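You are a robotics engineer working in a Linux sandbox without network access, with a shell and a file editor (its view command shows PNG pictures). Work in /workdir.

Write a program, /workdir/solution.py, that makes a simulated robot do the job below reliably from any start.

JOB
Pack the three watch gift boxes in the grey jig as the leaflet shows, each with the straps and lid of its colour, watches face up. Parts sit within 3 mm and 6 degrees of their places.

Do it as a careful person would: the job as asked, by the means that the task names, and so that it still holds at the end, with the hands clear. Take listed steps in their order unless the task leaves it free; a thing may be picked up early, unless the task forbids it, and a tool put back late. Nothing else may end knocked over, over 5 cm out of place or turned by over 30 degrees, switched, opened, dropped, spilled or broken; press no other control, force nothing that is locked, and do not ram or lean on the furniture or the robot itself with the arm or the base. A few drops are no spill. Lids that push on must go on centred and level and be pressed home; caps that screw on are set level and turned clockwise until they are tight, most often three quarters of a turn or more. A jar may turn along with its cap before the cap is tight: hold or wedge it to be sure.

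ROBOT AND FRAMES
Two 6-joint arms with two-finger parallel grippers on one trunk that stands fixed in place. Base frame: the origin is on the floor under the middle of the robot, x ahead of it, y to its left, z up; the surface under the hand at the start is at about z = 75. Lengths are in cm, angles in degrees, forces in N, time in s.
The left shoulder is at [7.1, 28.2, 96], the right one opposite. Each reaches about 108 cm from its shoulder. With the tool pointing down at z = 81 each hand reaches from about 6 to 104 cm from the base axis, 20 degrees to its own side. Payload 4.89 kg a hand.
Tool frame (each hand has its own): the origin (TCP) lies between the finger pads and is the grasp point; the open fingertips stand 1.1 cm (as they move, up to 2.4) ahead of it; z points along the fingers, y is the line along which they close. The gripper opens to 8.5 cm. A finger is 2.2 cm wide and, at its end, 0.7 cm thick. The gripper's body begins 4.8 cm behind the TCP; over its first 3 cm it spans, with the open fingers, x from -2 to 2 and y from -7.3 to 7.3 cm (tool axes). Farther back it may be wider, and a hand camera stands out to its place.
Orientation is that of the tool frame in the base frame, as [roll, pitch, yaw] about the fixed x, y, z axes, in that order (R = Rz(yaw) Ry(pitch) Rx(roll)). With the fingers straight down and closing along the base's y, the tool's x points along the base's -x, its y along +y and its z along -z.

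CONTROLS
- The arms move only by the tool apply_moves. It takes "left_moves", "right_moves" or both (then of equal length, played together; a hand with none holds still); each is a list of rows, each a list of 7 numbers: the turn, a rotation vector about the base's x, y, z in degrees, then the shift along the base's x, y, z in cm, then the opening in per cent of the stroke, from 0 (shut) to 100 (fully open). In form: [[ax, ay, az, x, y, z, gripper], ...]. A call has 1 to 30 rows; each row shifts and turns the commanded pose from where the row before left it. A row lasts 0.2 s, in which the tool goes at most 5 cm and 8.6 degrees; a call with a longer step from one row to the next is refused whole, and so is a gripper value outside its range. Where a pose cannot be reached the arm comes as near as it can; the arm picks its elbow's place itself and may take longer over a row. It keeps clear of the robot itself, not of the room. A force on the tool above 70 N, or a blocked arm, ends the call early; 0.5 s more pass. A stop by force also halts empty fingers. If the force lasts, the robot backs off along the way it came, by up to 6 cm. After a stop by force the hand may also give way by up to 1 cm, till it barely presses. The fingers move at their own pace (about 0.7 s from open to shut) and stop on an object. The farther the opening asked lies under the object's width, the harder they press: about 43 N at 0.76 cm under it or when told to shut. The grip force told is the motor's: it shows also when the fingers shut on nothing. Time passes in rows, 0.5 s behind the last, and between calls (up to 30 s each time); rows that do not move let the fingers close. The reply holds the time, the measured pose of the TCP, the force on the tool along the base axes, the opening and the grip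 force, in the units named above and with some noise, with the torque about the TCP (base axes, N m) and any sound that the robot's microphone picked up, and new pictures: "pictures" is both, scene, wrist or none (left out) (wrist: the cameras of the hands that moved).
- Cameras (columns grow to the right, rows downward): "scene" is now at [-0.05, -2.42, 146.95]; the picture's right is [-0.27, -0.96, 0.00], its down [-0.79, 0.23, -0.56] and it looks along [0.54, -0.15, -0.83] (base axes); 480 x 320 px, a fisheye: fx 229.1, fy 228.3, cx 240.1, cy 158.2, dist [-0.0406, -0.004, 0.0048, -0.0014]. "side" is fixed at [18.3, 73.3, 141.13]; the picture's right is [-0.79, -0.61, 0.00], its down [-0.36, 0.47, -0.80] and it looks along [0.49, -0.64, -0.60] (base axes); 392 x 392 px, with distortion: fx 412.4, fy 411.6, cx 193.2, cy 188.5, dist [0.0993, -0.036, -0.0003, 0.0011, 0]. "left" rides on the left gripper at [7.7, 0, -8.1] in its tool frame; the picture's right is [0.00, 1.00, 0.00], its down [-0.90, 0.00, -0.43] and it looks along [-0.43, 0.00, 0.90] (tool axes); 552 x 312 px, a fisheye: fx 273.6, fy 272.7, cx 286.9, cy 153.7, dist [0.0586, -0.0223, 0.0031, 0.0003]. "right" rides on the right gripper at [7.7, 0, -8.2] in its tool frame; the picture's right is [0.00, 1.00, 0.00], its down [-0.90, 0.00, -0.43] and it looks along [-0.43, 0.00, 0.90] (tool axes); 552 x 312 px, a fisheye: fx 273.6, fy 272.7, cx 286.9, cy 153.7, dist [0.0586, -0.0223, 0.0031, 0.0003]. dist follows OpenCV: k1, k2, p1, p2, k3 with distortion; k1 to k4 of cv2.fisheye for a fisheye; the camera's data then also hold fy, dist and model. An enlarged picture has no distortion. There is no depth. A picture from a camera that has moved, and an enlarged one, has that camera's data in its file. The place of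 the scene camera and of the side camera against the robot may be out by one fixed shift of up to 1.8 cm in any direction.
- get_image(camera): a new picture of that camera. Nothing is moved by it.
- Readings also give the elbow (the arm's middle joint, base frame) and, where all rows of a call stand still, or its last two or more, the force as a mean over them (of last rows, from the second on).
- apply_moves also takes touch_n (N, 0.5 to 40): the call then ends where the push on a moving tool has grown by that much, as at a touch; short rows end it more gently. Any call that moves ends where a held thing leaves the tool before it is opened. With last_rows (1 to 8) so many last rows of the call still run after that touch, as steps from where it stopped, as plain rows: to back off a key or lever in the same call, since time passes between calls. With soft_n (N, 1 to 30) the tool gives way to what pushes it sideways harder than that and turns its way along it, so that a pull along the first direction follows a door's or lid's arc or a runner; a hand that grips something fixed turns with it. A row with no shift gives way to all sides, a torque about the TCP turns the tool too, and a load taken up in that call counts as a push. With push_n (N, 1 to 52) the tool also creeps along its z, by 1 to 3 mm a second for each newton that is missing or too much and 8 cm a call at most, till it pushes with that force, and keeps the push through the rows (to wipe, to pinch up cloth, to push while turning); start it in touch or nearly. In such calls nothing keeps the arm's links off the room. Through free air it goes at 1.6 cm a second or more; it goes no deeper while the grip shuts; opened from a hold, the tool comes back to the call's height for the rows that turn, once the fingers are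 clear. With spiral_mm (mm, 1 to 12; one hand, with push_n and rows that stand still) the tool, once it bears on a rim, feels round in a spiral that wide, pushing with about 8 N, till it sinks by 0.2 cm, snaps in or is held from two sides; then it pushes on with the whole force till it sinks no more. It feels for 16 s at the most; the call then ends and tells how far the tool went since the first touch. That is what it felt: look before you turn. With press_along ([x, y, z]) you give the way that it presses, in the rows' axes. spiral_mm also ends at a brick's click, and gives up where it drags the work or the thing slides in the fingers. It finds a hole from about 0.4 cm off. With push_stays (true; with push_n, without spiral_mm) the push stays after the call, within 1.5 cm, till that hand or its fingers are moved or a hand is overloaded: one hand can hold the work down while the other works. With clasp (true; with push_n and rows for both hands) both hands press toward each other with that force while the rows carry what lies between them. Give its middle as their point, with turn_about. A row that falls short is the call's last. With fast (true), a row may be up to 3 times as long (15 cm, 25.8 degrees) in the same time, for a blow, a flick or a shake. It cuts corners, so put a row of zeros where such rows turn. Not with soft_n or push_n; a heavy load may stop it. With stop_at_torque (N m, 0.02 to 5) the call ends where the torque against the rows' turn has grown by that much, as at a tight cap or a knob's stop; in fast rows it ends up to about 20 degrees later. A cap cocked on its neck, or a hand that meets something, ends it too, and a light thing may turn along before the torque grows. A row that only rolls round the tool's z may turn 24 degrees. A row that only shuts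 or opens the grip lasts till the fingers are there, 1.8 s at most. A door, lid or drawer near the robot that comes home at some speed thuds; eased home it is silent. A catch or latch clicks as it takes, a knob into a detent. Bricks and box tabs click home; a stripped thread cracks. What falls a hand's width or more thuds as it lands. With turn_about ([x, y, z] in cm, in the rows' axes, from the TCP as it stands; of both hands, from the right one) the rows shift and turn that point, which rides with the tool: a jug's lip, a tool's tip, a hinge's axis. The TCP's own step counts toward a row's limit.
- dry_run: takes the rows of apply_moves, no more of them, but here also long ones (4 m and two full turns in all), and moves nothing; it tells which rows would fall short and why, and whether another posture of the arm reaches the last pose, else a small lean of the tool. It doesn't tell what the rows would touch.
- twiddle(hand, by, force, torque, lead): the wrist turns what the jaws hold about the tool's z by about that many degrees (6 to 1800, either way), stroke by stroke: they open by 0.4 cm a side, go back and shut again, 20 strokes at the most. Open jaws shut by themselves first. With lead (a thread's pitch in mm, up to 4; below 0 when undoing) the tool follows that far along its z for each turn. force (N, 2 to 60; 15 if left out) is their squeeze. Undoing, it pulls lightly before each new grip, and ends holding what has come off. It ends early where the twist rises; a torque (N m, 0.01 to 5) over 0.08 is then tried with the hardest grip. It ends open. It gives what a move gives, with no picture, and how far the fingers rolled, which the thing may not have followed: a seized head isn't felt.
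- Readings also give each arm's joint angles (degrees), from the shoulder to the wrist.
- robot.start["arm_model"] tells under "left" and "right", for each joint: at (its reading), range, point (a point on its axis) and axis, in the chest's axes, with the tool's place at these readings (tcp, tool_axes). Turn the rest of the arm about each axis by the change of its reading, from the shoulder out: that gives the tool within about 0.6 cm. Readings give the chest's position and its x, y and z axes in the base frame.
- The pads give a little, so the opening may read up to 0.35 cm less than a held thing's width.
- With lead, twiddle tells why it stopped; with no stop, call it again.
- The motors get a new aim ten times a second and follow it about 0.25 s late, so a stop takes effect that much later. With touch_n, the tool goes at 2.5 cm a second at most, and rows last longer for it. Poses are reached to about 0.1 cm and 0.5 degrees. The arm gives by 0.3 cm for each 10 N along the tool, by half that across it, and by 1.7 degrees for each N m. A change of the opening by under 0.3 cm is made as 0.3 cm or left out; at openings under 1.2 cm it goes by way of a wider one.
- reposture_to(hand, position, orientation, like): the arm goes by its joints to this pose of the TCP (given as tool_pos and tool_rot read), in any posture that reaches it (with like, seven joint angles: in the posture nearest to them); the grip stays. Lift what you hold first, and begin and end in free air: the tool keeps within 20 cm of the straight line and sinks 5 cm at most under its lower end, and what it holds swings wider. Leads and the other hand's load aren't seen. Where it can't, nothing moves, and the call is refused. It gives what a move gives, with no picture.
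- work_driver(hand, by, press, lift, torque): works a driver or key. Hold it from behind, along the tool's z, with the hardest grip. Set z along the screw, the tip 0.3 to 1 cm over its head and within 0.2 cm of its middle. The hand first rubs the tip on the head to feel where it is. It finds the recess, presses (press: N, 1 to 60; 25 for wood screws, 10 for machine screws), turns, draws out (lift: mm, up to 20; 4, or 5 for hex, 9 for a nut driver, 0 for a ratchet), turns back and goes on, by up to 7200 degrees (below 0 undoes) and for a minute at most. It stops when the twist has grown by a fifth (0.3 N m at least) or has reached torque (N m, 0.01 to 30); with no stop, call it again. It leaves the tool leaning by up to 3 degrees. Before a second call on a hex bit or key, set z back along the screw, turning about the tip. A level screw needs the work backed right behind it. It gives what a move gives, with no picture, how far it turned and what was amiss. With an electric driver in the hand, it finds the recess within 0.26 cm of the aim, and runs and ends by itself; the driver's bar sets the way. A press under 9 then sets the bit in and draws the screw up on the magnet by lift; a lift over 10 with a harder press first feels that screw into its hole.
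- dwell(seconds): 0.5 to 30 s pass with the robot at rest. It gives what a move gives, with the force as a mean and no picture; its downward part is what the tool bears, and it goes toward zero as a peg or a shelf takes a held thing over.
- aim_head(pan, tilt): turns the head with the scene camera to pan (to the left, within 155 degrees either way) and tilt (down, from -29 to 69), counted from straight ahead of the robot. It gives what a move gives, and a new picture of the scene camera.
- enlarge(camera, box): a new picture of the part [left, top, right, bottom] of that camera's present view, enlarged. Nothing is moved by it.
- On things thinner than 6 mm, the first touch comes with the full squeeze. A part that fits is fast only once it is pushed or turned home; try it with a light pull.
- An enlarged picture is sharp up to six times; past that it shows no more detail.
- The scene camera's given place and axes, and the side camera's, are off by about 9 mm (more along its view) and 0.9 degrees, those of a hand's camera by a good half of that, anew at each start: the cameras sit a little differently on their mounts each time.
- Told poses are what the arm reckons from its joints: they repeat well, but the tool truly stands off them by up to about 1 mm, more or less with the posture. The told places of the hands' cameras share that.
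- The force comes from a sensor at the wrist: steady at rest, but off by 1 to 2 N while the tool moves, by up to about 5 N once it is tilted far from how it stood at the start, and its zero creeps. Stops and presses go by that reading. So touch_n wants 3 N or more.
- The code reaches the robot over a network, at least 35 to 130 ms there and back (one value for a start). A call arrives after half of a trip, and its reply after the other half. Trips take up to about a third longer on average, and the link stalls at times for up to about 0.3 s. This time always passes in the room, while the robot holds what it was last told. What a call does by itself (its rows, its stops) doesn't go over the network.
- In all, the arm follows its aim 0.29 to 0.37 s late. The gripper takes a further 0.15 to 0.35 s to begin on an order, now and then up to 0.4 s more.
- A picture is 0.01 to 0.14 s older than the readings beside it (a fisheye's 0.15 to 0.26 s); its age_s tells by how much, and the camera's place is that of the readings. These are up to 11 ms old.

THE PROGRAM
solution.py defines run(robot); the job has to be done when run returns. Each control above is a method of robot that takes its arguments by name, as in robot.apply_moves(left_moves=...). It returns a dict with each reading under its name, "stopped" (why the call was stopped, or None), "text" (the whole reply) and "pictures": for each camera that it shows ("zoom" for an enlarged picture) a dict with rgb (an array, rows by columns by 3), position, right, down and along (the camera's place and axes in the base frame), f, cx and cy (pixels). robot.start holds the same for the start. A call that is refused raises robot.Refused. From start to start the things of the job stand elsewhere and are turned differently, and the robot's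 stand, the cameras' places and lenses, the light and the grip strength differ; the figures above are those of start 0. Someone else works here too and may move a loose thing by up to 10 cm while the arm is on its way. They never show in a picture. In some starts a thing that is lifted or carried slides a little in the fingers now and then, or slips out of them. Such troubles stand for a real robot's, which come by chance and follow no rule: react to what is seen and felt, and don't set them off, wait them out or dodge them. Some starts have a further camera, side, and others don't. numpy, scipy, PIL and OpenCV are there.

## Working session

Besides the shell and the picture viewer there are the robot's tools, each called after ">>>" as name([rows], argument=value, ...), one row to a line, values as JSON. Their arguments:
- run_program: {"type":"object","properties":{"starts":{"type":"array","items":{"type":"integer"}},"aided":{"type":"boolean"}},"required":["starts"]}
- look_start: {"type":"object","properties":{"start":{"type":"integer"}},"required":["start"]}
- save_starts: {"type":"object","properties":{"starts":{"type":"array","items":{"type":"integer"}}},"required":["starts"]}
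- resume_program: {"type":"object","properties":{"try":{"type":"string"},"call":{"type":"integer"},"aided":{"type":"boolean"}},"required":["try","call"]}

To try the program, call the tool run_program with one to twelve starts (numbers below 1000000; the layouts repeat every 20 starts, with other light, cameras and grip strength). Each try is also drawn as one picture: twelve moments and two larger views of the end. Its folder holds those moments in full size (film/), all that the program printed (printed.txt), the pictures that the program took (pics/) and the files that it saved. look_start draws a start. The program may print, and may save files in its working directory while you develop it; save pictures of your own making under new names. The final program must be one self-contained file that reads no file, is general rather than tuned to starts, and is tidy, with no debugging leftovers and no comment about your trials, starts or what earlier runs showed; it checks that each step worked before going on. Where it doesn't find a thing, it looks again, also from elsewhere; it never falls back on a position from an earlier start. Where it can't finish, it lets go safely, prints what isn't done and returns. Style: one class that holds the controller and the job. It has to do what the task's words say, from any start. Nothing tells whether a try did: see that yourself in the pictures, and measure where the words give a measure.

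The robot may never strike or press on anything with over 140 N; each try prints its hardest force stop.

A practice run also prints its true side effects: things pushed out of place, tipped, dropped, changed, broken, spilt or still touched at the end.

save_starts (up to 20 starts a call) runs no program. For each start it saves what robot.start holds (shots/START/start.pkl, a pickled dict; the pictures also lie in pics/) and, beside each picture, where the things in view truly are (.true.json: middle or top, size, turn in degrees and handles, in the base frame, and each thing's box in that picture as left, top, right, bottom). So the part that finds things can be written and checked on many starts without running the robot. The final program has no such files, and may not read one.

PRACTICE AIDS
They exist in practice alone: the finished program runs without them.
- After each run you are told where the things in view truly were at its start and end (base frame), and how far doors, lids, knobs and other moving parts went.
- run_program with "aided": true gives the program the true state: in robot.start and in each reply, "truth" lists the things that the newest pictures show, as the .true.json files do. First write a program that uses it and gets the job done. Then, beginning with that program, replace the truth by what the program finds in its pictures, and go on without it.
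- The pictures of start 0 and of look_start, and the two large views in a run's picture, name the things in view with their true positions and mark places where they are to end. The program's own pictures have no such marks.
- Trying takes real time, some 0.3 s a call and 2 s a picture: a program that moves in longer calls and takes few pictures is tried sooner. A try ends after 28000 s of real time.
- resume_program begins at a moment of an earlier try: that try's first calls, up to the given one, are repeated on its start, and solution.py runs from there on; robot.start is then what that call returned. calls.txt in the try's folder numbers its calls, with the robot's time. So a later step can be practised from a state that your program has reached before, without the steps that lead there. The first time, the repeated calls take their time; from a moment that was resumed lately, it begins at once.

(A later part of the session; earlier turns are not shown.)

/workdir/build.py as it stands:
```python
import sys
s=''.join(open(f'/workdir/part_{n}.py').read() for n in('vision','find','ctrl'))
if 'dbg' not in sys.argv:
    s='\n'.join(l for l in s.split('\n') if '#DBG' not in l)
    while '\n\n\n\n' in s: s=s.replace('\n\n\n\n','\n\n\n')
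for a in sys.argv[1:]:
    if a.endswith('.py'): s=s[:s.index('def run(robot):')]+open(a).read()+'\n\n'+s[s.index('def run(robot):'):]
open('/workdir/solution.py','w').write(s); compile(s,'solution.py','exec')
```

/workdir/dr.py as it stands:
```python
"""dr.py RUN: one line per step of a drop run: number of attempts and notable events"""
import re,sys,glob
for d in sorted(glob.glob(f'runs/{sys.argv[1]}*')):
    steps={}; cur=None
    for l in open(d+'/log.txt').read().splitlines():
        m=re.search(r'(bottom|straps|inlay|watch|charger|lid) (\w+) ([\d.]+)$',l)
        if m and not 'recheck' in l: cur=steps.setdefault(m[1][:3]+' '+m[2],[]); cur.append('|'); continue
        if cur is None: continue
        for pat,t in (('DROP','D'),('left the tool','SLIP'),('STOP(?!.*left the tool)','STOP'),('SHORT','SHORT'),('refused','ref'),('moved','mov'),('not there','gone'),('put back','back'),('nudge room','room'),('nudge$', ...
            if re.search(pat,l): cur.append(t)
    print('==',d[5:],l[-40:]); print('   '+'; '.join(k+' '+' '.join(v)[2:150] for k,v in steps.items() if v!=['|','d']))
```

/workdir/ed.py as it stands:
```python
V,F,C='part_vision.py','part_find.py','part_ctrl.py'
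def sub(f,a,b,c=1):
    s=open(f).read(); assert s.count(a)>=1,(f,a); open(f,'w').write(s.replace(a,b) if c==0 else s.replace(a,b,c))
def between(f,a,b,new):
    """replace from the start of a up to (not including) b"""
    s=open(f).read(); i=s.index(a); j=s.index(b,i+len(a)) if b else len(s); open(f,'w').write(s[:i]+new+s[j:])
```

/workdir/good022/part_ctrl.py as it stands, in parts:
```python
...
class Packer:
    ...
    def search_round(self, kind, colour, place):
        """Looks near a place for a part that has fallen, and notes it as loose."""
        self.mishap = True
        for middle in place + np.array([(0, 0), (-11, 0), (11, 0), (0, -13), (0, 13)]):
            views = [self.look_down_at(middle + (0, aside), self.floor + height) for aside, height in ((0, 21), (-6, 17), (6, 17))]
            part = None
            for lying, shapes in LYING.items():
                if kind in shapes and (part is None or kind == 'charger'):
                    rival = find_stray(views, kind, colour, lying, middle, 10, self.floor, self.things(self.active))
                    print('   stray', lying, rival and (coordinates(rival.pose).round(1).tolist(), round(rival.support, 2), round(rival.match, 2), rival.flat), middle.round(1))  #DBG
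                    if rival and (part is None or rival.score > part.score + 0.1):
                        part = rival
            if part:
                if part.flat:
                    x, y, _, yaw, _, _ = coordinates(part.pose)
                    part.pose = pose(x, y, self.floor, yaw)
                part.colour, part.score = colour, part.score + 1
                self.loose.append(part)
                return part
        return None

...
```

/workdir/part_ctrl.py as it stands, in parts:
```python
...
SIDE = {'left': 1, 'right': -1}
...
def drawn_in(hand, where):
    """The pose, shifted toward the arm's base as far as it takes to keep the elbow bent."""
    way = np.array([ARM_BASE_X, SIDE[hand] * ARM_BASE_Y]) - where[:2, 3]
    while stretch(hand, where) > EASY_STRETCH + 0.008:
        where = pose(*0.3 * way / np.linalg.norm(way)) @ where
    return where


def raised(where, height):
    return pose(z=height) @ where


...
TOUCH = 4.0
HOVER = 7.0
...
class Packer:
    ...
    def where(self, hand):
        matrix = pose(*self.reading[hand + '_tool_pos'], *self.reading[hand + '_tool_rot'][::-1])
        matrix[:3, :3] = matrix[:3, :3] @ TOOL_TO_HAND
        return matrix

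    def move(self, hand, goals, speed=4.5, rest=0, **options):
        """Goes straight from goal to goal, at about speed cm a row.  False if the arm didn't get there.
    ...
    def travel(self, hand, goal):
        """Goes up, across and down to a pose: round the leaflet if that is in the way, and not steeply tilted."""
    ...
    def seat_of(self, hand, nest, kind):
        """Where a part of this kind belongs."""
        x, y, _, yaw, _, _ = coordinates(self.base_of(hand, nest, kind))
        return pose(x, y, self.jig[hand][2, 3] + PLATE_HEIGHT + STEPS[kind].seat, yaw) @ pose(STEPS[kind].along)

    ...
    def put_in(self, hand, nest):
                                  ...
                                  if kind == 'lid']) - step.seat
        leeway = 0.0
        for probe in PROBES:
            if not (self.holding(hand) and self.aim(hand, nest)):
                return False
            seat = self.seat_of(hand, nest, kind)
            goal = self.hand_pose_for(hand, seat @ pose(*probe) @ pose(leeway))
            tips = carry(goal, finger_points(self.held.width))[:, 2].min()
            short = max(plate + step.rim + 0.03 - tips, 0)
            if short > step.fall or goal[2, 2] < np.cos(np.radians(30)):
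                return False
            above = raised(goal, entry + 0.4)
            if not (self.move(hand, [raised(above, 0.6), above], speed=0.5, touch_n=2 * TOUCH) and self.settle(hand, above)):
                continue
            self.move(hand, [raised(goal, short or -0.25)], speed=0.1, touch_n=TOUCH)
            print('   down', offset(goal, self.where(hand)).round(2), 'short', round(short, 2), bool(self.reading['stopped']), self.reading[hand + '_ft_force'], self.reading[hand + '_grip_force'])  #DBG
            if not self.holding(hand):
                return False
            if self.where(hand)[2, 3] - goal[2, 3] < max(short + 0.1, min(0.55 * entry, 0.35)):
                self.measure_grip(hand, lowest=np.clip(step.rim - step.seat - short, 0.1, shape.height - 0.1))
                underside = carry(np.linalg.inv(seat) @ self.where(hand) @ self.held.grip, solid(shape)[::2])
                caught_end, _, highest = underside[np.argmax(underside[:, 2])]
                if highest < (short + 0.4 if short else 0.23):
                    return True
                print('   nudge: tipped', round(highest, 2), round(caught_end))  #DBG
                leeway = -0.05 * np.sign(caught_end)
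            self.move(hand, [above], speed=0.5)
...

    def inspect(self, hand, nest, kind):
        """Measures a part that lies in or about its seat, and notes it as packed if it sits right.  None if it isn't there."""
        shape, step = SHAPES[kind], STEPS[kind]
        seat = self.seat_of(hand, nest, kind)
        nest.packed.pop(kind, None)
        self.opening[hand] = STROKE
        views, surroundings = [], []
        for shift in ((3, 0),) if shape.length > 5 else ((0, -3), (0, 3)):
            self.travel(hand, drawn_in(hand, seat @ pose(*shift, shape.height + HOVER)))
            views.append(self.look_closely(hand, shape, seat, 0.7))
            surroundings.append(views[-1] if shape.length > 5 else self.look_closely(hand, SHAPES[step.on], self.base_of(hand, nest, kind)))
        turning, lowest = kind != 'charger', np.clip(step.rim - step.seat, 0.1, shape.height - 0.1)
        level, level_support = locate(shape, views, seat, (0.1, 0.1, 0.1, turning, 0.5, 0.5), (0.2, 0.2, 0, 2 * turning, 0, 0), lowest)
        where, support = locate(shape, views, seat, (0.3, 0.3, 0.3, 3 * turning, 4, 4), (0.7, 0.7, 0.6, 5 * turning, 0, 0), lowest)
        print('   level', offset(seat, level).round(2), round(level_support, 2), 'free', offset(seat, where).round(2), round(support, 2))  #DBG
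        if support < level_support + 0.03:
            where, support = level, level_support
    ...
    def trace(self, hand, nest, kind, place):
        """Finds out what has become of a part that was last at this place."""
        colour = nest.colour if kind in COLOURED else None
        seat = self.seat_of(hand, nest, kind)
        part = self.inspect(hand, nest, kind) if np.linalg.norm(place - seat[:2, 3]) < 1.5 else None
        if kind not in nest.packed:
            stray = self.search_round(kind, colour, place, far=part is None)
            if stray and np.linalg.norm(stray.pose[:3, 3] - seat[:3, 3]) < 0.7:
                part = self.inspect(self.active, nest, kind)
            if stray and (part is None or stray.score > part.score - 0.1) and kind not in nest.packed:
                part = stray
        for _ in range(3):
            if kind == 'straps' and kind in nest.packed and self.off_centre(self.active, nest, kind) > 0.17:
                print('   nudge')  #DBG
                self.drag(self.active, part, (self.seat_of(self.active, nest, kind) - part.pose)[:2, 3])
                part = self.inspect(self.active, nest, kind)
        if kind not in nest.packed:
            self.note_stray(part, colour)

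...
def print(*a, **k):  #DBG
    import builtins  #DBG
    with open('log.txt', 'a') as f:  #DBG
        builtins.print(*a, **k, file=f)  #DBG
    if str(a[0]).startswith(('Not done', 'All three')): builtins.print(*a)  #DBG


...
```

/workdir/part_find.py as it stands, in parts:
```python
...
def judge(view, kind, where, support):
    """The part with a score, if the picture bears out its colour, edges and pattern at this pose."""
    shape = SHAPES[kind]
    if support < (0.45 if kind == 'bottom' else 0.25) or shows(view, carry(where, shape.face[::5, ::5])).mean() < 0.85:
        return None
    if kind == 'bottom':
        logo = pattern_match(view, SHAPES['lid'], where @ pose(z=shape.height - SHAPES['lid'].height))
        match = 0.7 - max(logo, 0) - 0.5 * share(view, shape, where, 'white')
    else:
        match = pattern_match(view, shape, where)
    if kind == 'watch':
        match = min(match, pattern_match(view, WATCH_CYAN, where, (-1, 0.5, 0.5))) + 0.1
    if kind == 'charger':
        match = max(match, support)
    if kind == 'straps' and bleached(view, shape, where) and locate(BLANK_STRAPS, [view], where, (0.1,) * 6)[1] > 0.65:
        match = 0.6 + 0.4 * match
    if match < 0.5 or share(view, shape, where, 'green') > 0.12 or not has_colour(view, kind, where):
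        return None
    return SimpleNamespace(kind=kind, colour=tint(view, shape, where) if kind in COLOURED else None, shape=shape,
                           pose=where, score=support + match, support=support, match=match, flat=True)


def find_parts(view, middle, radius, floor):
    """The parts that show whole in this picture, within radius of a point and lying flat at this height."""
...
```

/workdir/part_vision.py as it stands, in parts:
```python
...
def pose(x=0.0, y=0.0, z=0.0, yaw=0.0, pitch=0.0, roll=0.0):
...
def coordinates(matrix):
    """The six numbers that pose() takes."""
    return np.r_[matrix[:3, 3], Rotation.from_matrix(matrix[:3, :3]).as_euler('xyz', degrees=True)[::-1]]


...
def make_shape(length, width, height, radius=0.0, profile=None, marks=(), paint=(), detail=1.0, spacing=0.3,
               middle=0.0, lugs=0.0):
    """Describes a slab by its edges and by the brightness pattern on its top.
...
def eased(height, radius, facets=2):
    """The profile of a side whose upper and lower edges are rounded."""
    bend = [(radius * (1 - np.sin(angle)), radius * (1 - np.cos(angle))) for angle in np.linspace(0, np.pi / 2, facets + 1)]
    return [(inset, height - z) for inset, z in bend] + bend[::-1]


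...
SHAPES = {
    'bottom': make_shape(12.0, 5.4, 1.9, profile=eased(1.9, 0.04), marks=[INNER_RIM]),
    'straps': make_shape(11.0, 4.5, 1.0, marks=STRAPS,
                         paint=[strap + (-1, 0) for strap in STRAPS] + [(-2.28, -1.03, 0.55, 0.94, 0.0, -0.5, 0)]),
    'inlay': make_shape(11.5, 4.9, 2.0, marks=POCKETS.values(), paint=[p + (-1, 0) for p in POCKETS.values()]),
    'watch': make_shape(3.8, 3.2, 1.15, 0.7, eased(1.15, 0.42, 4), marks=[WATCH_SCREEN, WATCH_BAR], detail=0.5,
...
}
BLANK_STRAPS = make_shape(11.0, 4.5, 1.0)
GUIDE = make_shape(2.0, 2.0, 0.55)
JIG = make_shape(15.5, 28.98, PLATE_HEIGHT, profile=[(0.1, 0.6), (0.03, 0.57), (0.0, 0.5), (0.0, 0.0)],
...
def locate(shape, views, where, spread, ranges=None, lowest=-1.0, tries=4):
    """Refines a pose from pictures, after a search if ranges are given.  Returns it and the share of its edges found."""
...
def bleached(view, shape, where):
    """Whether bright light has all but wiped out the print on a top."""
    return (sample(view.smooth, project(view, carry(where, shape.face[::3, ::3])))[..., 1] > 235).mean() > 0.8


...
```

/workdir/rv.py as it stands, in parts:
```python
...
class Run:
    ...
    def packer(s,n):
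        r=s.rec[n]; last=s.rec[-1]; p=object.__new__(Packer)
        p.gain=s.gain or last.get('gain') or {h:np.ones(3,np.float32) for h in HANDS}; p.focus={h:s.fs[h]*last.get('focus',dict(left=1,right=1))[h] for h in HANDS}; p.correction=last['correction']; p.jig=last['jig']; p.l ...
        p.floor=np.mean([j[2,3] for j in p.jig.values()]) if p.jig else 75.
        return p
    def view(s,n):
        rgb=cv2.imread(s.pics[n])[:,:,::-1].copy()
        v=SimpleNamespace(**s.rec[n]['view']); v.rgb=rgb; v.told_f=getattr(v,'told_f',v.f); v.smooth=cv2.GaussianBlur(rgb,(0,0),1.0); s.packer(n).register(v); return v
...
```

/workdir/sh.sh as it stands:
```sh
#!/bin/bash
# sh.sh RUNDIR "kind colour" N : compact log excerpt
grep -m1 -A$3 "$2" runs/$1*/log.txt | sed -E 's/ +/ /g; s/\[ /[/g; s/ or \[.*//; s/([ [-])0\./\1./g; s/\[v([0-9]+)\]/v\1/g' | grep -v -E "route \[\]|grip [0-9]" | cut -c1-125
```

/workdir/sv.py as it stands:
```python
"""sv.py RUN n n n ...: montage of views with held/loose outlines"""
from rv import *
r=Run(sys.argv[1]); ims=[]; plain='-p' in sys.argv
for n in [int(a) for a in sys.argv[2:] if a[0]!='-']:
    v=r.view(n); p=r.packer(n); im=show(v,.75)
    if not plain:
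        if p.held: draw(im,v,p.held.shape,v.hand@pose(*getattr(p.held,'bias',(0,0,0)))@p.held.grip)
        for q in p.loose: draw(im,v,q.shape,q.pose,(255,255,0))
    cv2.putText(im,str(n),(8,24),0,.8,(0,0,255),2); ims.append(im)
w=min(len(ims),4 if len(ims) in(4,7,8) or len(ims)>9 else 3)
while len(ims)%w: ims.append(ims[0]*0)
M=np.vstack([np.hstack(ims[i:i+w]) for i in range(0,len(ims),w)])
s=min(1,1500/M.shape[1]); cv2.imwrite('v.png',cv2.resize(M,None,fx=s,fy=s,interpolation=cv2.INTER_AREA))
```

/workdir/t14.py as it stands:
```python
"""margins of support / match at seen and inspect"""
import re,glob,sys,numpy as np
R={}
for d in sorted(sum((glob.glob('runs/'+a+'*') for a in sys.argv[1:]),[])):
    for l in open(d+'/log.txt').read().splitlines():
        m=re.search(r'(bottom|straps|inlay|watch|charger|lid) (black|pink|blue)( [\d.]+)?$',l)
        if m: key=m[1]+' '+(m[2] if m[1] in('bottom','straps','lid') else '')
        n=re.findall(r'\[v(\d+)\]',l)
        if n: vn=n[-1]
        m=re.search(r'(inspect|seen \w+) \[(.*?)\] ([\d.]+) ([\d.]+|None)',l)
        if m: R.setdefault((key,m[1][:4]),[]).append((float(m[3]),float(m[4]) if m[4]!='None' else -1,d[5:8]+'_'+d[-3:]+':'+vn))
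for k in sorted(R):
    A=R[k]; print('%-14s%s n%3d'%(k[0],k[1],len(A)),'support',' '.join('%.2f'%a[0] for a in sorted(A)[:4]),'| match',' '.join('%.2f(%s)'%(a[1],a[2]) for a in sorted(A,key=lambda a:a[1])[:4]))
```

```bash
cd /workdir && export OMP_NUM_THREADS=1 && python3 - <<'E'
from ed import *
sub(V,"BLANK_STRAPS = make_shape(11.0, 4.5, 1.0)\n","BLANKS = {'straps': make_shape(11.0, 4.5, 1.0), 'lid': make_shape(12.0, 5.4, 2.4, profile=eased(2.4, 0.04))}\n")
sub(V,'''"""Whether bright light has all but wiped out the print on a top."""''','''"""Whether bright light has wiped out much of the print on a top."""''')
sub(V,"> 235).mean() > 0.8","> 235).mean() > 0.5")
sub(F,"if kind == 'straps' and bleached(view, shape, where) and locate(BLANK_STRAPS, [view], where, (0.1,) * 6)[1] > 0.65:",
      "if kind in BLANKS and bleached(view, shape, where) and locate(BLANKS[kind], [view], where, (0.1,) * 6)[1] > 0.65:")
sub(C,"step.rim + 0.03 - tips","step.rim + 0.07 - tips")
sub(C,"            self.move(hand, [raised(goal, short or -0.25)], speed=0.1, touch_n=TOUCH)\n","            arrived = self.move(hand, [raised(goal, short or -0.25)], speed=0.1, touch_n=TOUCH)\n")
sub(C,"            if self.where(hand)[2, 3] - goal[2, 3] < max(short + 0.1,","            if arrived or self.where(hand)[2, 3] - goal[2, 3] < max(short + 0.1,")
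sub(C,"def inspect(self, hand, nest, kind):","def inspect(self, hand, nest, kind, aside=0):")
sub(C,"""        for shift in ((3, 0),) if shape.length > 5 else ((0, -3), (0, 3)):
            self.travel(hand, drawn_in(hand, seat @ pose(*shift, shape.height + HOVER)))""",
"""        for x, y in ((3, 0),) if shape.length > 5 else ((0, -3), (0, 3)):
            self.travel(hand, drawn_in(hand, seat @ pose(x, y + aside, shape.height + HOVER)))""")
sub(C,"""        part = self.inspect(hand, nest, kind) if np.linalg.norm(place - seat[:2, 3]) < 1.5 else None
""","""        part = None
        if np.linalg.norm(place - seat[:2, 3]) < 1.5:
            part = self.inspect(hand, nest, kind) or self.inspect(hand, nest, kind, aside=5 * SIDE[hand])
""")
E
grep -n "'watch': (2.75\|'charger': (2.75\|'straps': (0.15" part_ctrl.py; python3 build.py dbg; python3 - <<'E'
from rv import *
r=Run('028_start330'); v=r.view(187); p=r.packer(187); seat=p.seat_of(v.name,p.nests[1],'lid')
w,s=locate(SHAPES['lid'],[v],seat,(0.1,0.1,0.1,1,.5,.5),(0.2,0.2,0,2,0,0),0.1); q=judge(v,'lid',w,s); print(q and (q.colour,q.score))
r=Run('028_start335'); v=r.view(189); p=r.packer(189)
print([(q.kind,q.colour,round(q.score,2),coordinates(q.pose).round(2)) for q in find_parts(v,np.array([66.6,11.3]),10,p.floor)])
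E
time python3 tfind2.py 013 2>&1 | tail -25
```

```text
102:    'straps': (0.15, 1.9, 0.85, 1.75, 'bottom', 0.0, (0,)),
104:    'watch': (2.75, 3.15, 0.95, 0.5, 'inlay', POCKETS['watch'][0], (0,)),
105:    'charger': (2.75, 3.15, 0.8, 0.55, 'inlay', POCKETS['charger'][0], range(0, 360, 15)),
('pink', 1.3413689712035275)
[('lid', 'pink', 1.39, array([ 66.67,  11.3 ,  74.95, 140.63,   0.  ,   0.  ]))]
013_start106 1.6s/view missed [] hits 42 weakest [1.32, 1.44, 1.49]
   (11, 'charger', None, 49.0, -22.1, 0.61, 0.61, '')
   (12, 'charger', None, 48.9, -22.1, 0.61, 0.63, '')
013_start104 1.6s/view missed [] hits 44 weakest [1.36, 1.48, 1.49]
013_start107 1.6s/view missed [] hits 39 weakest [1.38, 1.48, 1.48]
   (5, 'bottom', 'pink', 44.3, 32.5, 0.52, 0.7, 'pink box bottom')
   (7, 'charger', None, 55.4, -33.5, 0.6, 0.6, '')
   (8, 'charger', None, 55.6, -33.5, 0.52, 0.52, '')
   (11, 'charger', None, 55.5, -33.3, 0.56, 0.56, '')
013_start108 1.6s/view missed [] hits 49 weakest [1.36, 1.42, 1.53]
   (1, 'bottom', 'black', 74.7, 38.9, 0.64, 0.7, 'black box bottom')
   (6, 'bottom', 'blue', 73.5, 24.8, 0.51, 0.7, '')
   (6, 'bottom', 'pink', 72.6, 12.7, 0.47, 0.7, 'pink box lid')
013_start110 1.5s/view missed [] hits 35 weakest [1.33, 1.46, 1.49]
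013_start112 1.6s/view missed [] hits 48 weakest [1.43, 1.46, 1.54]
   (12, 'charger', None, 45.4, -12.3, 0.57, 0.57, '')
real	1m4.097s
user	1m59.759s
sys	0m4.117s
```

```bash
cd /workdir && python3 - <<'E'
from ed import *
sub(C,"(0.15, 1.9, 0.85, 1.75,","(0.15, 1.9, 0.85, 1.8,")
sub(C,"(2.75, 3.15, 0.95, 0.5,","(2.75, 3.15, 0.95, 0.55,")
sub(C,"(2.75, 3.15, 0.8, 0.55,","(2.75, 3.15, 0.8, 0.6,")
E
python3 build.py dbg; df -h /workdir | tail -1; du -sh runs
```

```text
/dev/vda        252G  5.7G   76G   7% /
4.2G	runs
```

>>> run_program(starts=[336,337,338,339,340,341])

```text
start 336: the program ran to its end; ended at 809 s after 508 calls; force stops 0; side effects: none; picture: runs/029_start336/film.png
truly, at the start (base frame, cm): black box bottom middle [60.9, 38.0, 75.9], turned -95.0 degrees; black strap pack middle [59.1, -42.5, 75.5], turned -166.0 degrees; brown box inlay middle [78.6, -18.8, 76.0], turned -89.0 degrees; finished smartwatch middle [78.7, -11.3, 75.6], turned -84.0 degrees; round white charger middle [50.7, 37.5, 75.5], turned 116.0 degrees; black box lid middle [72.3, 50.2, 76.2], turned -8.0 degrees; pink box bottom middle [54.6, 54.0, 75.9], turned 101.0 degrees; pink strap pack middle [58.8, -14.4, 75.5], turned 3.0 degrees; brown box inlay middle [71.0, -27.5, 76.0], turned -104.0 degrees; finished smartwatch middle [52.1, -4.8, 75.6], turned -33.0 degrees; round white charger middle [51.7, 2.5, 75.5], turned -59.0 degrees; pink box lid middle [71.6, 26.3, 76.2], turned 109.0 degrees; blue box bottom middle [55.0, 27.5, 75.9], turned -66.0 degrees; blue strap pack middle [56.6, -26.8, 75.5], turned -92.0 degrees; brown box inlay middle [75.5, -39.5, 76.0], turned 20.0 degrees; finished smartwatch middle [51.2, 13.5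, 75.6], turned 162.0 degrees
truly, at the end (base frame, cm): black box bottom middle [72.6, 14.5, 76.5], turned -90.0 degrees; black strap pack middle [72.5, 14.5, 76.3], turned -90.0 degrees; brown box inlay middle [72.5, 14.4, 77.8], turned -90.0 degrees; finished smartwatch middle [74.8, -4.5, 78.9], turned -90.0 degrees; round white charger middle [69.5, -4.5, 78.9], turned 123.0 degrees; black box lid middle [72.5, 14.4, 78.7], turned -90.0 degrees; pink box bottom middle [72.4, 5.0, 76.5], turned 90.0 degrees; pink strap pack middle [72.5, 4.9, 76.3], turned -90.0 degrees; brown box inlay middle [72.4, -4.5, 77.8], turned -90.0 degrees; finished smartwatch middle [74.9, 14.4, 78.9], turned -90.0 degrees; round white charger middle [69.5, 4.9, 78.9], turned -57.0 degrees; pink box lid middle [72.4, 5.0, 78.7], turned 90.0 degrees; blue box bottom middle [72.4, -4.5, 76.5], turned -90.0 degrees; blue strap pack middle [72.4, -4.5, 76.3], turned -91.0 degrees; brown box inlay middle [72.4, 4.9, 77.8], turned -90.0 degrees; finished smartwatch middle [74.8, 5.0, 78.9], turned -89.0 degrees
All three boxes are packed.

start 337: the program ran to its end; ended at 758 s after 453 calls; force stops 0; side effects: none; picture: runs/029_start337/film.png
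truly, at the start (base frame, cm): black box bottom middle [59.6, 36.3, 75.9], turned -90.0 degrees; black strap pack middle [55.2, -43.3, 75.5], turned 44.0 degrees; brown box inlay middle [73.4, -17.1, 76.0], turned 85.0 degrees; finished smartwatch middle [85.7, 10.7, 75.6], turned -161.0 degrees; round white charger middle [54.9, -7.1, 75.5], turned 148.0 degrees; black box lid middle [80.4, 55.2, 76.2], turned -55.0 degrees; pink box bottom middle [56.1, 44.8, 75.9], turned -91.0 degrees; pink strap pack middle [59.3, -17.4, 75.5], turned 79.0 degrees; brown box inlay middle [84.4, -14.8, 76.0], turned 5.0 degrees; finished smartwatch middle [82.5, 3.9, 75.6], turned 149.0 degrees; round white charger middle [49.9, -16.4, 75.5], turned -81.0 degrees; pink box lid middle [80.0, 23.6, 76.2], turned 52.0 degrees; blue box bottom middle [60.8, 54.8, 75.9], turned 109.0 degrees; blue strap pack middle [49.3, -29.1, 75.5], turned 2.0 degrees; brown box inlay middle [69.4, -37.4, 76.0], turned -163.0 degrees; finished smartwatch middle [52.4, 5.0, 75.6], turned -146.0 degrees
truly, at the end (base frame, cm): black box bottom middle [72.4, 14.5, 76.5], turned -90.0 degrees; black strap pack middle [72.4, 14.5, 76.3], turned -90.0 degrees; brown box inlay middle [72.5, -4.5, 77.8], turned -90.0 degrees; finished smartwatch middle [74.9, -4.6, 78.9], turned -90.0 degrees; round white charger middle [69.5, 5.0, 78.9], turned 147.0 degrees; black box lid middle [72.4, 14.5, 78.7], turned -90.0 degrees; pink box bottom middle [72.4, 4.9, 76.5], turned -90.0 degrees; pink strap pack middle [72.5, 4.9, 76.3], turned -88.0 degrees; brown box inlay middle [72.5, 5.0, 77.8], turned -90.0 degrees; finished smartwatch middle [74.9, 5.0, 78.9], turned -90.0 degrees; round white charger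 middle [69.6, -4.5, 78.9], turned -80.0 degrees; pink box lid middle [72.5, 4.9, 78.7], turned 90.0 degrees; blue box bottom middle [72.6, -4.5, 76.5], turned 90.0 degrees; blue strap pack middle [72.6, -4.6, 76.3], turned -90.0 degrees; brown box inlay middle [72.4, 14.5, 77.8], turned -90.0 degrees; finished smartwatch middle [74.9, 14.5, 78.9], turned -90.0 degrees
All three boxes are packed.

start 338: the program ran to its end; ended at 789 s after 459 calls; force stops 0; side effects: none; picture: runs/029_start338/film.png
truly, at the start (base frame, cm): black box bottom middle [48.1, 21.4, 75.9], turned 43.0 degrees; black strap pack middle [52.4, -56.1, 75.5], turned 96.0 degrees; brown box inlay middle [74.6, -36.9, 76.0], turned -98.0 degrees; finished smartwatch middle [53.9, -7.0, 75.6], turned -35.0 degrees; round white charger middle [52.7, 0.1, 75.5], turned 2.0 degrees; black box lid middle [81.4, 40.8, 76.2], turned -174.0 degrees; pink box bottom middle [51.4, 41.5, 75.9], turned 4.0 degrees; pink strap pack middle [78.1, -50.2, 75.5], turned 5.0 degrees; brown box inlay middle [65.5, -45.3, 76.0], turned -95.0 degrees; finished smartwatch middle [56.3, -27.1, 75.6], turned -146.0 degrees; round white charger middle [45.9, -17.8, 75.5], turned 6.0 degrees; pink box lid middle [71.1, 12.6, 76.2], turned -93.0 degrees; blue box bottom middle [48.9, 7.7, 75.9], turned -74.0 degrees; blue strap pack middle [51.6, -38.4, 75.5], turned -63.0 degrees; brown box inlay middle [65.7, -59.9, 76.0], turned -132.0 degrees; finished smartwatch middle [78.5, -14.1, 75.6], turned -163.0 degrees
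truly, at the end (base frame, cm): black box bottom middle [67.5, -0.6, 76.5], turned 90.0 degrees; black strap pack middle [67.5, -0.7, 76.3], turned -90.0 degrees; brown box inlay middle [67.4, -0.6, 77.8], turned -90.0 degrees; finished smartwatch middle [69.9, -0.5, 78.9], turned -90.0 degrees; round white charger middle [64.5, -0.6, 78.9], turned 2.0 degrees; black box lid middle [67.4, -0.6, 78.7], turned -90.0 degrees; pink box bottom middle [67.5, -10.0, 76.5], turned 90.0 degrees; pink strap pack middle [67.6, -10.0, 76.3], turned -89.0 degrees; brown box inlay middle [67.5, -19.5, 77.8], turned -90.0 degrees; finished smartwatch middle [69.9, -19.4, 78.9], turned -90.0 degrees; round white charger middle [64.5, -19.5, 78.9], turned 7.0 degrees; pink box lid middle [67.4, -10.0, 78.7], turned -90.0 degrees; blue box bottom middle [67.5, -19.5, 76.5], turned -90.0 degrees; blue strap pack middle [67.5, -19.4, 76.3], turned -90.0 degrees; brown box inlay middle [67.5, -10.0, 77.8], turned -90.0 degrees; finished smartwatch middle [69.9, -9.9, 78.9], turned -90.0 degrees
All three boxes are packed.

start 339: the program ran to its end; ended at 858 s after 506 calls; force stops 0; side effects: none; picture: runs/029_start339/film.png
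truly, at the start (base frame, cm): black box bottom middle [53.2, 36.7, 75.9], turned -78.0 degrees; black strap pack middle [52.7, -15.6, 75.5], turned -79.0 degrees; brown box inlay middle [75.6, -22.8, 76.0], turned -96.0 degrees; finished smartwatch middle [47.8, 4.6, 75.6], turned -171.0 degrees; round white charger middle [45.3, 15.1, 75.5], turned 47.0 degrees; black box lid middle [81.3, 32.6, 76.2], turned 154.0 degrees; pink box bottom middle [65.4, 46.8, 75.9], turned -82.0 degrees; pink strap pack middle [70.9, -52.1, 75.5], turned 102.0 degrees; brown box inlay middle [65.6, -31.5, 76.0], turned -73.0 degrees; finished smartwatch middle [53.3, 2.0, 75.6], turned 14.0 degrees; round white charger middle [79.9, 2.9, 75.5], turned 42.0 degrees; pink box lid middle [73.2, 19.4, 76.2], turned -108.0 degrees; blue box bottom middle [54.0, 16.0, 75.9], turned 171.0 degrees; blue strap pack middle [65.0, -44.1, 75.5], turned 93.0 degrees; brown box inlay middle [51.1, -44.7, 76.0], turned 162.0 degrees; finished smartwatch middle [50.0, -6.4, 75.6], turned -101.0 degrees
truly, at the end (base frame, cm): black box bottom middle [67.5, 9.5, 76.5], turned -90.0 degrees; black strap pack middle [67.4, 9.6, 76.3], turned -91.0 degrees; brown box inlay middle [67.6, -9.5, 77.8], turned -90.0 degrees; finished smartwatch middle [69.9, 0.0, 78.9], turned -91.0 degrees; round white charger middle [64.5, 9.4, 78.9], turned 47.0 degrees; black box lid middle [67.4, 9.5, 78.7], turned 90.0 degrees; pink box bottom middle [67.5, 0.0, 76.5], turned -90.0 degrees; pink strap pack middle [67.5, 0.0, 76.3], turned -90.0 degrees; brown box inlay middle [67.5, 9.5, 77.8], turned -90.0 degrees; finished smartwatch middle [70.0, -9.4, 78.9], turned -90.0 degrees; round white charger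 middle [64.5, 0.0, 78.9], turned 41.0 degrees; pink box lid middle [67.4, 0.0, 78.7], turned -90.0 degrees; blue box bottom middle [67.6, -9.5, 76.5], turned 90.0 degrees; blue strap pack middle [67.6, -9.4, 76.3], turned -92.0 degrees; brown box inlay middle [67.5, 0.0, 77.8], turned -90.0 degrees; finished smartwatch middle [69.9, 9.5, 78.9], turned -89.0 degrees
All three boxes are packed.

start 340: the program ran to its end; ended at 731 s after 453 calls; force stops 0; side effects: none; picture: runs/029_start340/film.png
truly, at the start (base frame, cm): black box bottom middle [63.6, 42.4, 75.9], turned -111.0 degrees; black strap pack middle [59.5, -48.5, 75.5], turned 30.0 degrees; brown box inlay middle [82.5, -24.1, 76.0], turned -180.0 degrees; finished smartwatch middle [53.6, -7.9, 75.6], turned -116.0 degrees; round white charger middle [71.1, -27.1, 75.5], turned -154.0 degrees; black box lid middle [89.3, 36.0, 76.2], turned -172.0 degrees; pink box bottom middle [53.6, 28.4, 75.9], turned 50.0 degrees; pink strap pack middle [52.4, -26.0, 75.5], turned 175.0 degrees; brown box inlay middle [78.1, -36.3, 76.0], turned -74.0 degrees; finished smartwatch middle [50.9, -15.6, 75.6], turned 8.0 degrees; round white charger middle [59.4, -2.1, 75.5], turned -24.0 degrees; pink box lid middle [72.1, 16.3, 76.2], turned -76.0 degrees; blue box bottom middle [55.7, 17.4, 75.9], turned -96.0 degrees; blue strap pack middle [62.1, -30.6, 75.5], turned 160.0 degrees; brown box inlay middle [81.5, -50.0, 76.0], turned -155.0 degrees; finished smartwatch middle [86.7, -2.8, 75.6], turned -94.0 degrees
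truly, at the end (base frame, cm): black box bottom middle [72.5, 4.5, 76.5], turned -90.0 degrees; black strap pack middle [72.5, 4.5, 76.3], turned -89.0 degrees; brown box inlay middle [72.4, -5.0, 77.8], turned -90.0 degrees; finished smartwatch middle [74.9, -5.0, 78.9], turned -89.0 degrees; round white charger middle [69.5, -5.0, 78.9], turned -153.0 degrees; black box lid middle [72.6, 4.6, 78.7], turned -90.0 degrees; pink box bottom middle [72.4, -5.0, 76.5], turned 90.0 degrees; pink strap pack middle [72.4, -5.1, 76.3], turned -90.0 degrees; brown box inlay middle [72.5, -14.5, 77.8], turned -90.0 degrees; finished smartwatch middle [74.9, 4.6, 78.9], turned -90.0 degrees; round white charger middle [69.6, -14.5, 78.9], turned -25.0 degrees; pink box lid middle [72.4, -5.0, 78.7], turned -90.0 degrees; blue box bottom middle [72.5, -14.5, 76.5], turned -90.0 degrees; blue strap pack middle [72.5, -14.5, 76.3], turned -89.0 degrees; brown box inlay middle [72.5, 4.6, 77.8], turned -90.0 degrees; finished smartwatch middle [74.9, -14.5, 78.9], turned -90.0 degrees
All three boxes are packed.

start 341: the program ran to its end; ended at 765 s after 466 calls; force stops 0; side effects: none; picture: runs/029_start341/film.png
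truly, at the start (base frame, cm): black box bottom middle [45.1, 31.8, 75.9], turned -89.0 degrees; black strap pack middle [57.0, -42.3, 75.5], turned -150.0 degrees; brown box inlay middle [69.3, -20.6, 76.0], turned 124.0 degrees; finished smartwatch middle [59.9, 23.2, 75.6], turned -140.0 degrees; round white charger middle [42.5, 7.4, 75.5], turned -159.0 degrees; black box lid middle [81.1, 37.8, 76.2], turned -78.0 degrees; pink box bottom middle [49.7, 45.6, 75.9], turned -85.0 degrees; pink strap pack middle [44.8, -23.4, 75.5], turned -89.0 degrees; brown box inlay middle [65.9, -30.3, 76.0], turned -91.0 degrees; finished smartwatch middle [41.6, -14.3, 75.6], turned -41.0 degrees; round white charger middle [48.4, 6.5, 75.5], turned 102.0 degrees; pink box lid middle [73.8, 17.0, 76.2], turned -173.0 degrees; blue box bottom middle [48.0, 20.2, 75.9], turned -97.0 degrees; blue strap pack middle [46.1, -31.5, 75.5], turned -84.0 degrees; brown box inlay middle [78.8, -41.0, 76.0], turned 141.0 degrees; finished smartwatch middle [47.9, -4.3, 75.6], turned 171.0 degrees
truly, at the end (base frame, cm): black box bottom middle [62.5, 9.5, 76.5], turned -90.0 degrees; black strap pack middle [62.5, 9.4, 76.3], turned -91.0 degrees; brown box inlay middle [62.5, 0.0, 77.8], turned -90.0 degrees; finished smartwatch middle [64.9, 9.5, 78.9], turned -90.0 degrees; round white charger middle [59.5, 0.0, 78.9], turned -160.0 degrees; black box lid middle [62.6, 9.5, 78.7], turned -90.0 degrees; pink box bottom middle [62.5, 0.0, 76.5], turned -90.0 degrees; pink strap pack middle [62.5, 0.0, 76.3], turned -90.0 degrees; brown box inlay middle [62.5, -9.5, 77.8], turned -90.0 degrees; finished smartwatch middle [64.9, -9.6, 78.9], turned -90.0 degrees; round white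 charger middle [59.5, -9.5, 78.9], turned 115.0 degrees; pink box lid middle [62.5, 0.0, 78.7], turned -90.0 degrees; blue box bottom middle [62.5, -9.6, 76.5], turned -90.0 degrees; blue strap pack middle [62.5, -9.5, 76.3], turned -90.0 degrees; brown box inlay middle [62.6, 9.5, 77.8], turned -90.0 degrees; finished smartwatch middle [64.9, 0.0, 78.9], turned -90.0 degrees
All three boxes are packed.
```

```bash
cd /workdir && mkdir -p good029 && cp part_*.py solution.py good029/; python3 dr.py 029; python3 t14.py 029 | cut -c1-130; python3 t13.py 029
```

```text
== 029_start336 All three boxes are packed.
   str black mov gone | d; inl pink d tipped d; cha blue SLIP flat | d
== 029_start337 All three boxes are packed.
   lid black d d; lid pink gone | d
== 029_start338 All three boxes are packed.
   lid blue SLIP flat | d
== 029_start339 All three boxes are packed.
   str black mov gone | d; wat black gone | SLIP askew | d; wat pink SLIP flat | d
== 029_start340 All three boxes are packed.
   bot black gone askew | d; inl pink d tipped d
== 029_start341 All three boxes are packed.
   inl black d tipped d; inl pink d tipped d; inl blue d tipped d; cha blue mov gone | d
bottom black  insp n  7 support 0.66 0.66 0.69 0.75 | match 0.64(029_339:30) 0.69(029_337:30) 0.69(029_340:35) 0.70(029_336:30)
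bottom black  seen n  6 support 0.56 0.58 0.59 0.64 | match 0.68(029_336:25) 0.70(029_337:25) 0.70(029_338:25) 0.70(029_339:25)
bottom blue   insp n  6 support 0.68 0.70 0.72 0.79 | match 0.69(029_337:42) 0.69(029_339:42) 0.70(029_336:42) 0.70(029_338:42)
bottom blue   seen n  6 support 0.69 0.69 0.71 0.75 | match 0.70(029_336:37) 0.70(029_337:37) 0.70(029_338:37) 0.70(029_339:37)
bottom pink   insp n  6 support 0.68 0.72 0.72 0.74 | match 0.68(029_340:42) 0.69(029_336:36) 0.69(029_337:36) 0.69(029_341:36)
bottom pink   seen n  6 support 0.61 0.63 0.69 0.70 | match 0.69(029_340:37) 0.70(029_336:31) 0.70(029_337:31) 0.70(029_338:31)
charger       insp n 21 support 0.73 0.73 0.79 0.79 | match 0.79(029_339:177) 0.82(029_339:167) 0.87(029_336:131) 0.89(029_336:165
charger       seen n 20 support 0.74 0.74 0.74 0.81 | match 0.74(029_339:158) 0.74(029_339:168) 0.81(029_339:148) 0.82(029_337:125
inlay         insp n 21 support 0.82 0.82 0.86 0.86 | match 0.83(029_339:88) 0.83(029_339:112) 0.83(029_339:137) 0.84(029_339:74)
inlay         seen n 18 support 0.73 0.84 0.85 0.87 | match 0.83(029_339:82) 0.85(029_339:68) 0.87(029_338:64) 0.89(029_338:78)
lid black     insp n  7 support 0.90 0.90 0.91 0.92 | match 0.93(029_336:188) 0.93(029_338:151) 0.93(029_338:172) 0.94(029_337:153
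lid black     seen n  6 support 0.72 0.72 0.75 0.75 | match 0.93(029_336:182) 0.93(029_338:145) 0.94(029_339:178) 0.94(029_341:158
lid blue      insp n  7 support 0.88 0.90 0.90 0.92 | match 0.92(029_339:198) 0.93(029_338:174) 0.94(029_336:202) 0.94(029_337:169
lid blue      seen n  7 support 0.89 0.93 0.93 0.95 | match 0.92(029_339:192) 0.93(029_336:196) 0.94(029_337:163) 0.94(029_338:159
lid pink      insp n  7 support 0.76 0.91 0.92 0.93 | match 0.79(029_339:191) 0.93(029_336:195) 0.93(029_337:162) 0.93(029_338:173
lid pink      seen n  6 support 0.93 0.94 0.94 0.96 | match 0.90(029_339:185) 0.92(029_337:156) 0.92(029_341:165) 0.93(029_336:189
straps black  insp n  6 support 0.93 0.94 0.94 0.95 | match 0.89(029_338:49) 0.90(029_339:53) 0.90(029_340:55) 0.90(029_341:49)
straps black  seen n  8 support 0.87 0.91 0.92 0.92 | match 0.91(029_339:43) 0.91(029_339:47) 0.93(029_336:43) 0.93(029_336:47)
straps blue   insp n  6 support 0.92 0.94 0.94 0.94 | match 0.88(029_337:63) 0.89(029_336:67) 0.89(029_338:63) 0.89(029_341:63)
straps blue   seen n  6 support 0.94 0.95 0.95 0.95 | match 0.92(029_339:61) 0.93(029_336:61) 0.93(029_337:57) 0.93(029_338:57)
straps pink   insp n  6 support 0.86 0.89 0.89 0.89 | match 0.84(029_336:60) 0.84(029_338:56) 0.84(029_339:60) 0.84(029_341:56)
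straps pink   seen n  6 support 0.90 0.92 0.92 0.93 | match 0.93(029_336:54) 0.93(029_337:50) 0.93(029_338:50) 0.93(029_339:54)
watch         insp n 24 support 0.51 0.51 0.52 0.54 | match 0.80(029_339:110) 0.80(029_339:128) 0.81(029_337:94) 0.83(029_339:136)
watch         seen n 20 support 0.57 0.62 0.67 0.68 | match 0.80(029_340:114) 0.86(029_339:97) 0.93(029_337:95) 0.93(029_339:91)
bottom ok 18 [-0.12 -0.04 -0.  ] top [-0.04, -0.04, -0.04, -0.03, -0.01, -0.01, -0.0, 0.0, 0.04, 0.05]
straps ok 18 [-0.06  0.    0.03] top [0.0, 0.01, 0.01, 0.02, 0.02, 0.03, 0.03, 0.04, 0.04, 0.07]
inlay ok 18 [-0.11 -0.02  0.03] top [-0.03, -0.02, -0.02, -0.0, 0.01, 0.02, 0.03, 0.04, 0.05, 0.11]
inlay T 5 [0.29 0.33 0.39] top [0.29, 0.3, 0.33, 0.38, 0.45]
watch ok 18 [-0.07 -0.    0.02] top [-0.01, 0.0, 0.0, 0.0, 0.01, 0.01, 0.02, 0.03, 0.04, 0.04]
charger ok 18 [-0.05  0.01  0.05] top [0.01, 0.01, 0.02, 0.03, 0.04, 0.05, 0.05, 0.05, 0.07, 0.07]
lid ok 18 [-0.13 -0.02  0.02] top [-0.02, -0.01, -0.01, 0.01, 0.01, 0.01, 0.03, 0.04, 0.07, 0.08]
```

```bash
cd /workdir && cat drops.py; cat build.py
```

```text
# practice harness: lets go of each part once somewhere on its way
_aim, _travel = Packer.aim, Packer.travel
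DROPPED = set()
def aim(self, hand, nest):
    key = (self.held.kind, nest.colour)
    rng = np.random.default_rng(int(self.reading['t'] * 10))
    if key in DROPPED or rng.random() < 0.35:
        DROPPED.add(key)
        return _aim(self, hand, nest)
    DROPPED.add(key)
    legs, start = [], self.where(hand)
    def record(h, goal):
        legs.append(goal); return True
    self.travel, self.measure_grip = record, lambda h: False
    _aim(self, hand, nest)
    del self.travel, self.measure_grip
    stops = [unwound(hand, p) for p in [start] + legs]
    lengths = np.array([np.linalg.norm((b - a)[:2]) + 1e-3 for a, b in zip(stops, stops[1:])])
    total = lengths.sum()
    s = total - rng.uniform(0, min(total, 22))
    k = int(np.searchsorted(np.cumsum(lengths), s))
    for goal in legs[:k]:
        self.travel(hand, goal)
    a, b, L = stops[k].copy(), stops[k + 1].copy(), lengths[k]
    a[2] = b[2] = max(a[2], b[2], self.travel_height(hand, [pose(*v) for v in np.linspace(a, b, 20)]))
    t = (s - lengths[:k].sum()) / L
    at = lambda u: drawn_in(hand, pose(*(a + np.clip(u, 0, 1) * (b - a))))
    self.travel(hand, at(t - 2.5 / L))
    self.opening[hand] = self.held.width + 1.2
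    self.move(hand, [at(t + 5 / L)], speed=3.5, rest=2)
    print('   DROP stray', key, at(t)[:3, 3].round(1))
    return False
Packer.aim = aim
import sys
s=''.join(open(f'/workdir/part_{n}.py').read() for n in('vision','find','ctrl'))
if 'dbg' not in sys.argv:
    s='\n'.join(l for l in s.split('\n') if '#DBG' not in l)
    while '\n\n\n\n' in s: s=s.replace('\n\n\n\n','\n\n\n')
for a in sys.argv[1:]:
    if a.endswith('.py'): s=s[:s.index('def run(robot):')]+open(a).read()+'\n\n'+s[s.index('def run(robot):'):]
open('/workdir/solution.py','w').write(s); compile(s,'solution.py','exec')
```

```bash
cd /workdir && export OMP_NUM_THREADS=1; ./sh.sh 029_start340 "bottom black" 16; ./sh.sh 029_start339 "watch black" 24; ./sh.sh 029_start337 "lid pink" 6; python3 sv.py 029_start340 25 26 27 28 29 30
```

```text
bottom black 121.5
 v25 part not there
 v26 v27 v28 v29 stray upright ([63.6, 42.5, 74.6, -21.1, -.4, -.9], .56, .7, False) [63.6 42.4]
bottom black 160.2
 v30 seen left [63.56 42.4 74.78 -21.09 .59 -.08] .56 .7 grasp [. -. .] 6.5 -.6
 v32 first [.07 . -.01 .08 -.84 .02] .62
 v33 held [-.03 .02 .04 -.01 .26 -. ] .69
 down [.02 .01 .08 .23 -.18 .24] short .09 False [-.3, .2, -.4] 8.1
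 v34 held [.01 . . .05 -.01 . ] .75
 v35 level [.03 .05 -.01 .36 .07 .02] .66 free [.03 .05 -.01 .36 .07 .06] .66
 inspect [.03 .05 -.01 .36 .07 .02] .66 .69
 recheck bottom black
 v36 level [.02 .04 -. .36 .08 -.04] .66 free [.02 .04 -. .36 .09 -.07] .66
 inspect [.02 .04 -. .36 .08 -.04] .66 .7
bottom pink 192.5
watch black 436.2
 v89 part not there
 v90watch black 442.8
 v91 seen right [50.02 -6.37 74.98 -10.99] .79 .93 grasp [. -. .] 4.3 -.7
 v93 first [.03 -. -. -.01 -.3 -. ] .79
 route [[-10.0, 9.0]]
 STOP stopped in row 11 (right hand): the held thing left the tool; the commanded pose is now the measured one [56.67, 6.87, 
 v94 v95 v96 stray upright ([55.6, 2.0, 75.8, 14.6, 23.1, -2.1], .62, .86, False) [55.2 3.7]
watch black 475.6
 v97 seen left [55.55 2.07 75.78 14.3 23.68 -1.24] .62 .86 grasp [. -. 6.] 4.3 2.4
 v99 first [-.02 -.01 .04 -.39 .46 .03] .84
 route [[-10.0, 9.0]]
 v100 held [-. -. -. . .05 . ] .8
 v101 base [.02 .02 .04] .77 .3
 down [-.07 -.01 .25 .07 -.21 -.09] short .29 False [-.5, .0, -.1] 18.2
 v102 held [-. . . -.02 .03 .01] .9
 v103 v104 v105 v106 level [-.01 -.03 . .46 -.83 -.15] .69 free [. -.02 -. .48 -1.05 -.09] .69
 inspect [-.01 -.03 . .46 -.83 -.15] .69 .88
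 base [-. -.02 -.02] .76 1.0
 recheck watch black
 v107 v108 v109 v110 level [-. -. -.02 .48 -.59 -.14] .61 free [. -.01 -.02 .46 -.92 -.29] .61
 inspect [-. -. -.02 .48 -.59 -.14] .61 .8
 base [-. . .03] .7 1.0
lid pink 675.3
 v154 part not there
 v155lid pink 682.8
 v156 seen left [73.5 29.57 75.03 143.49] .96 .92 grasp [-2. 180. .] 6.0 2.2
 v158 first [-.03 -.02 .1 -.06 .42 .1 ] .84
 route [[9.0, 17.0], [9.0, -.0]]
```

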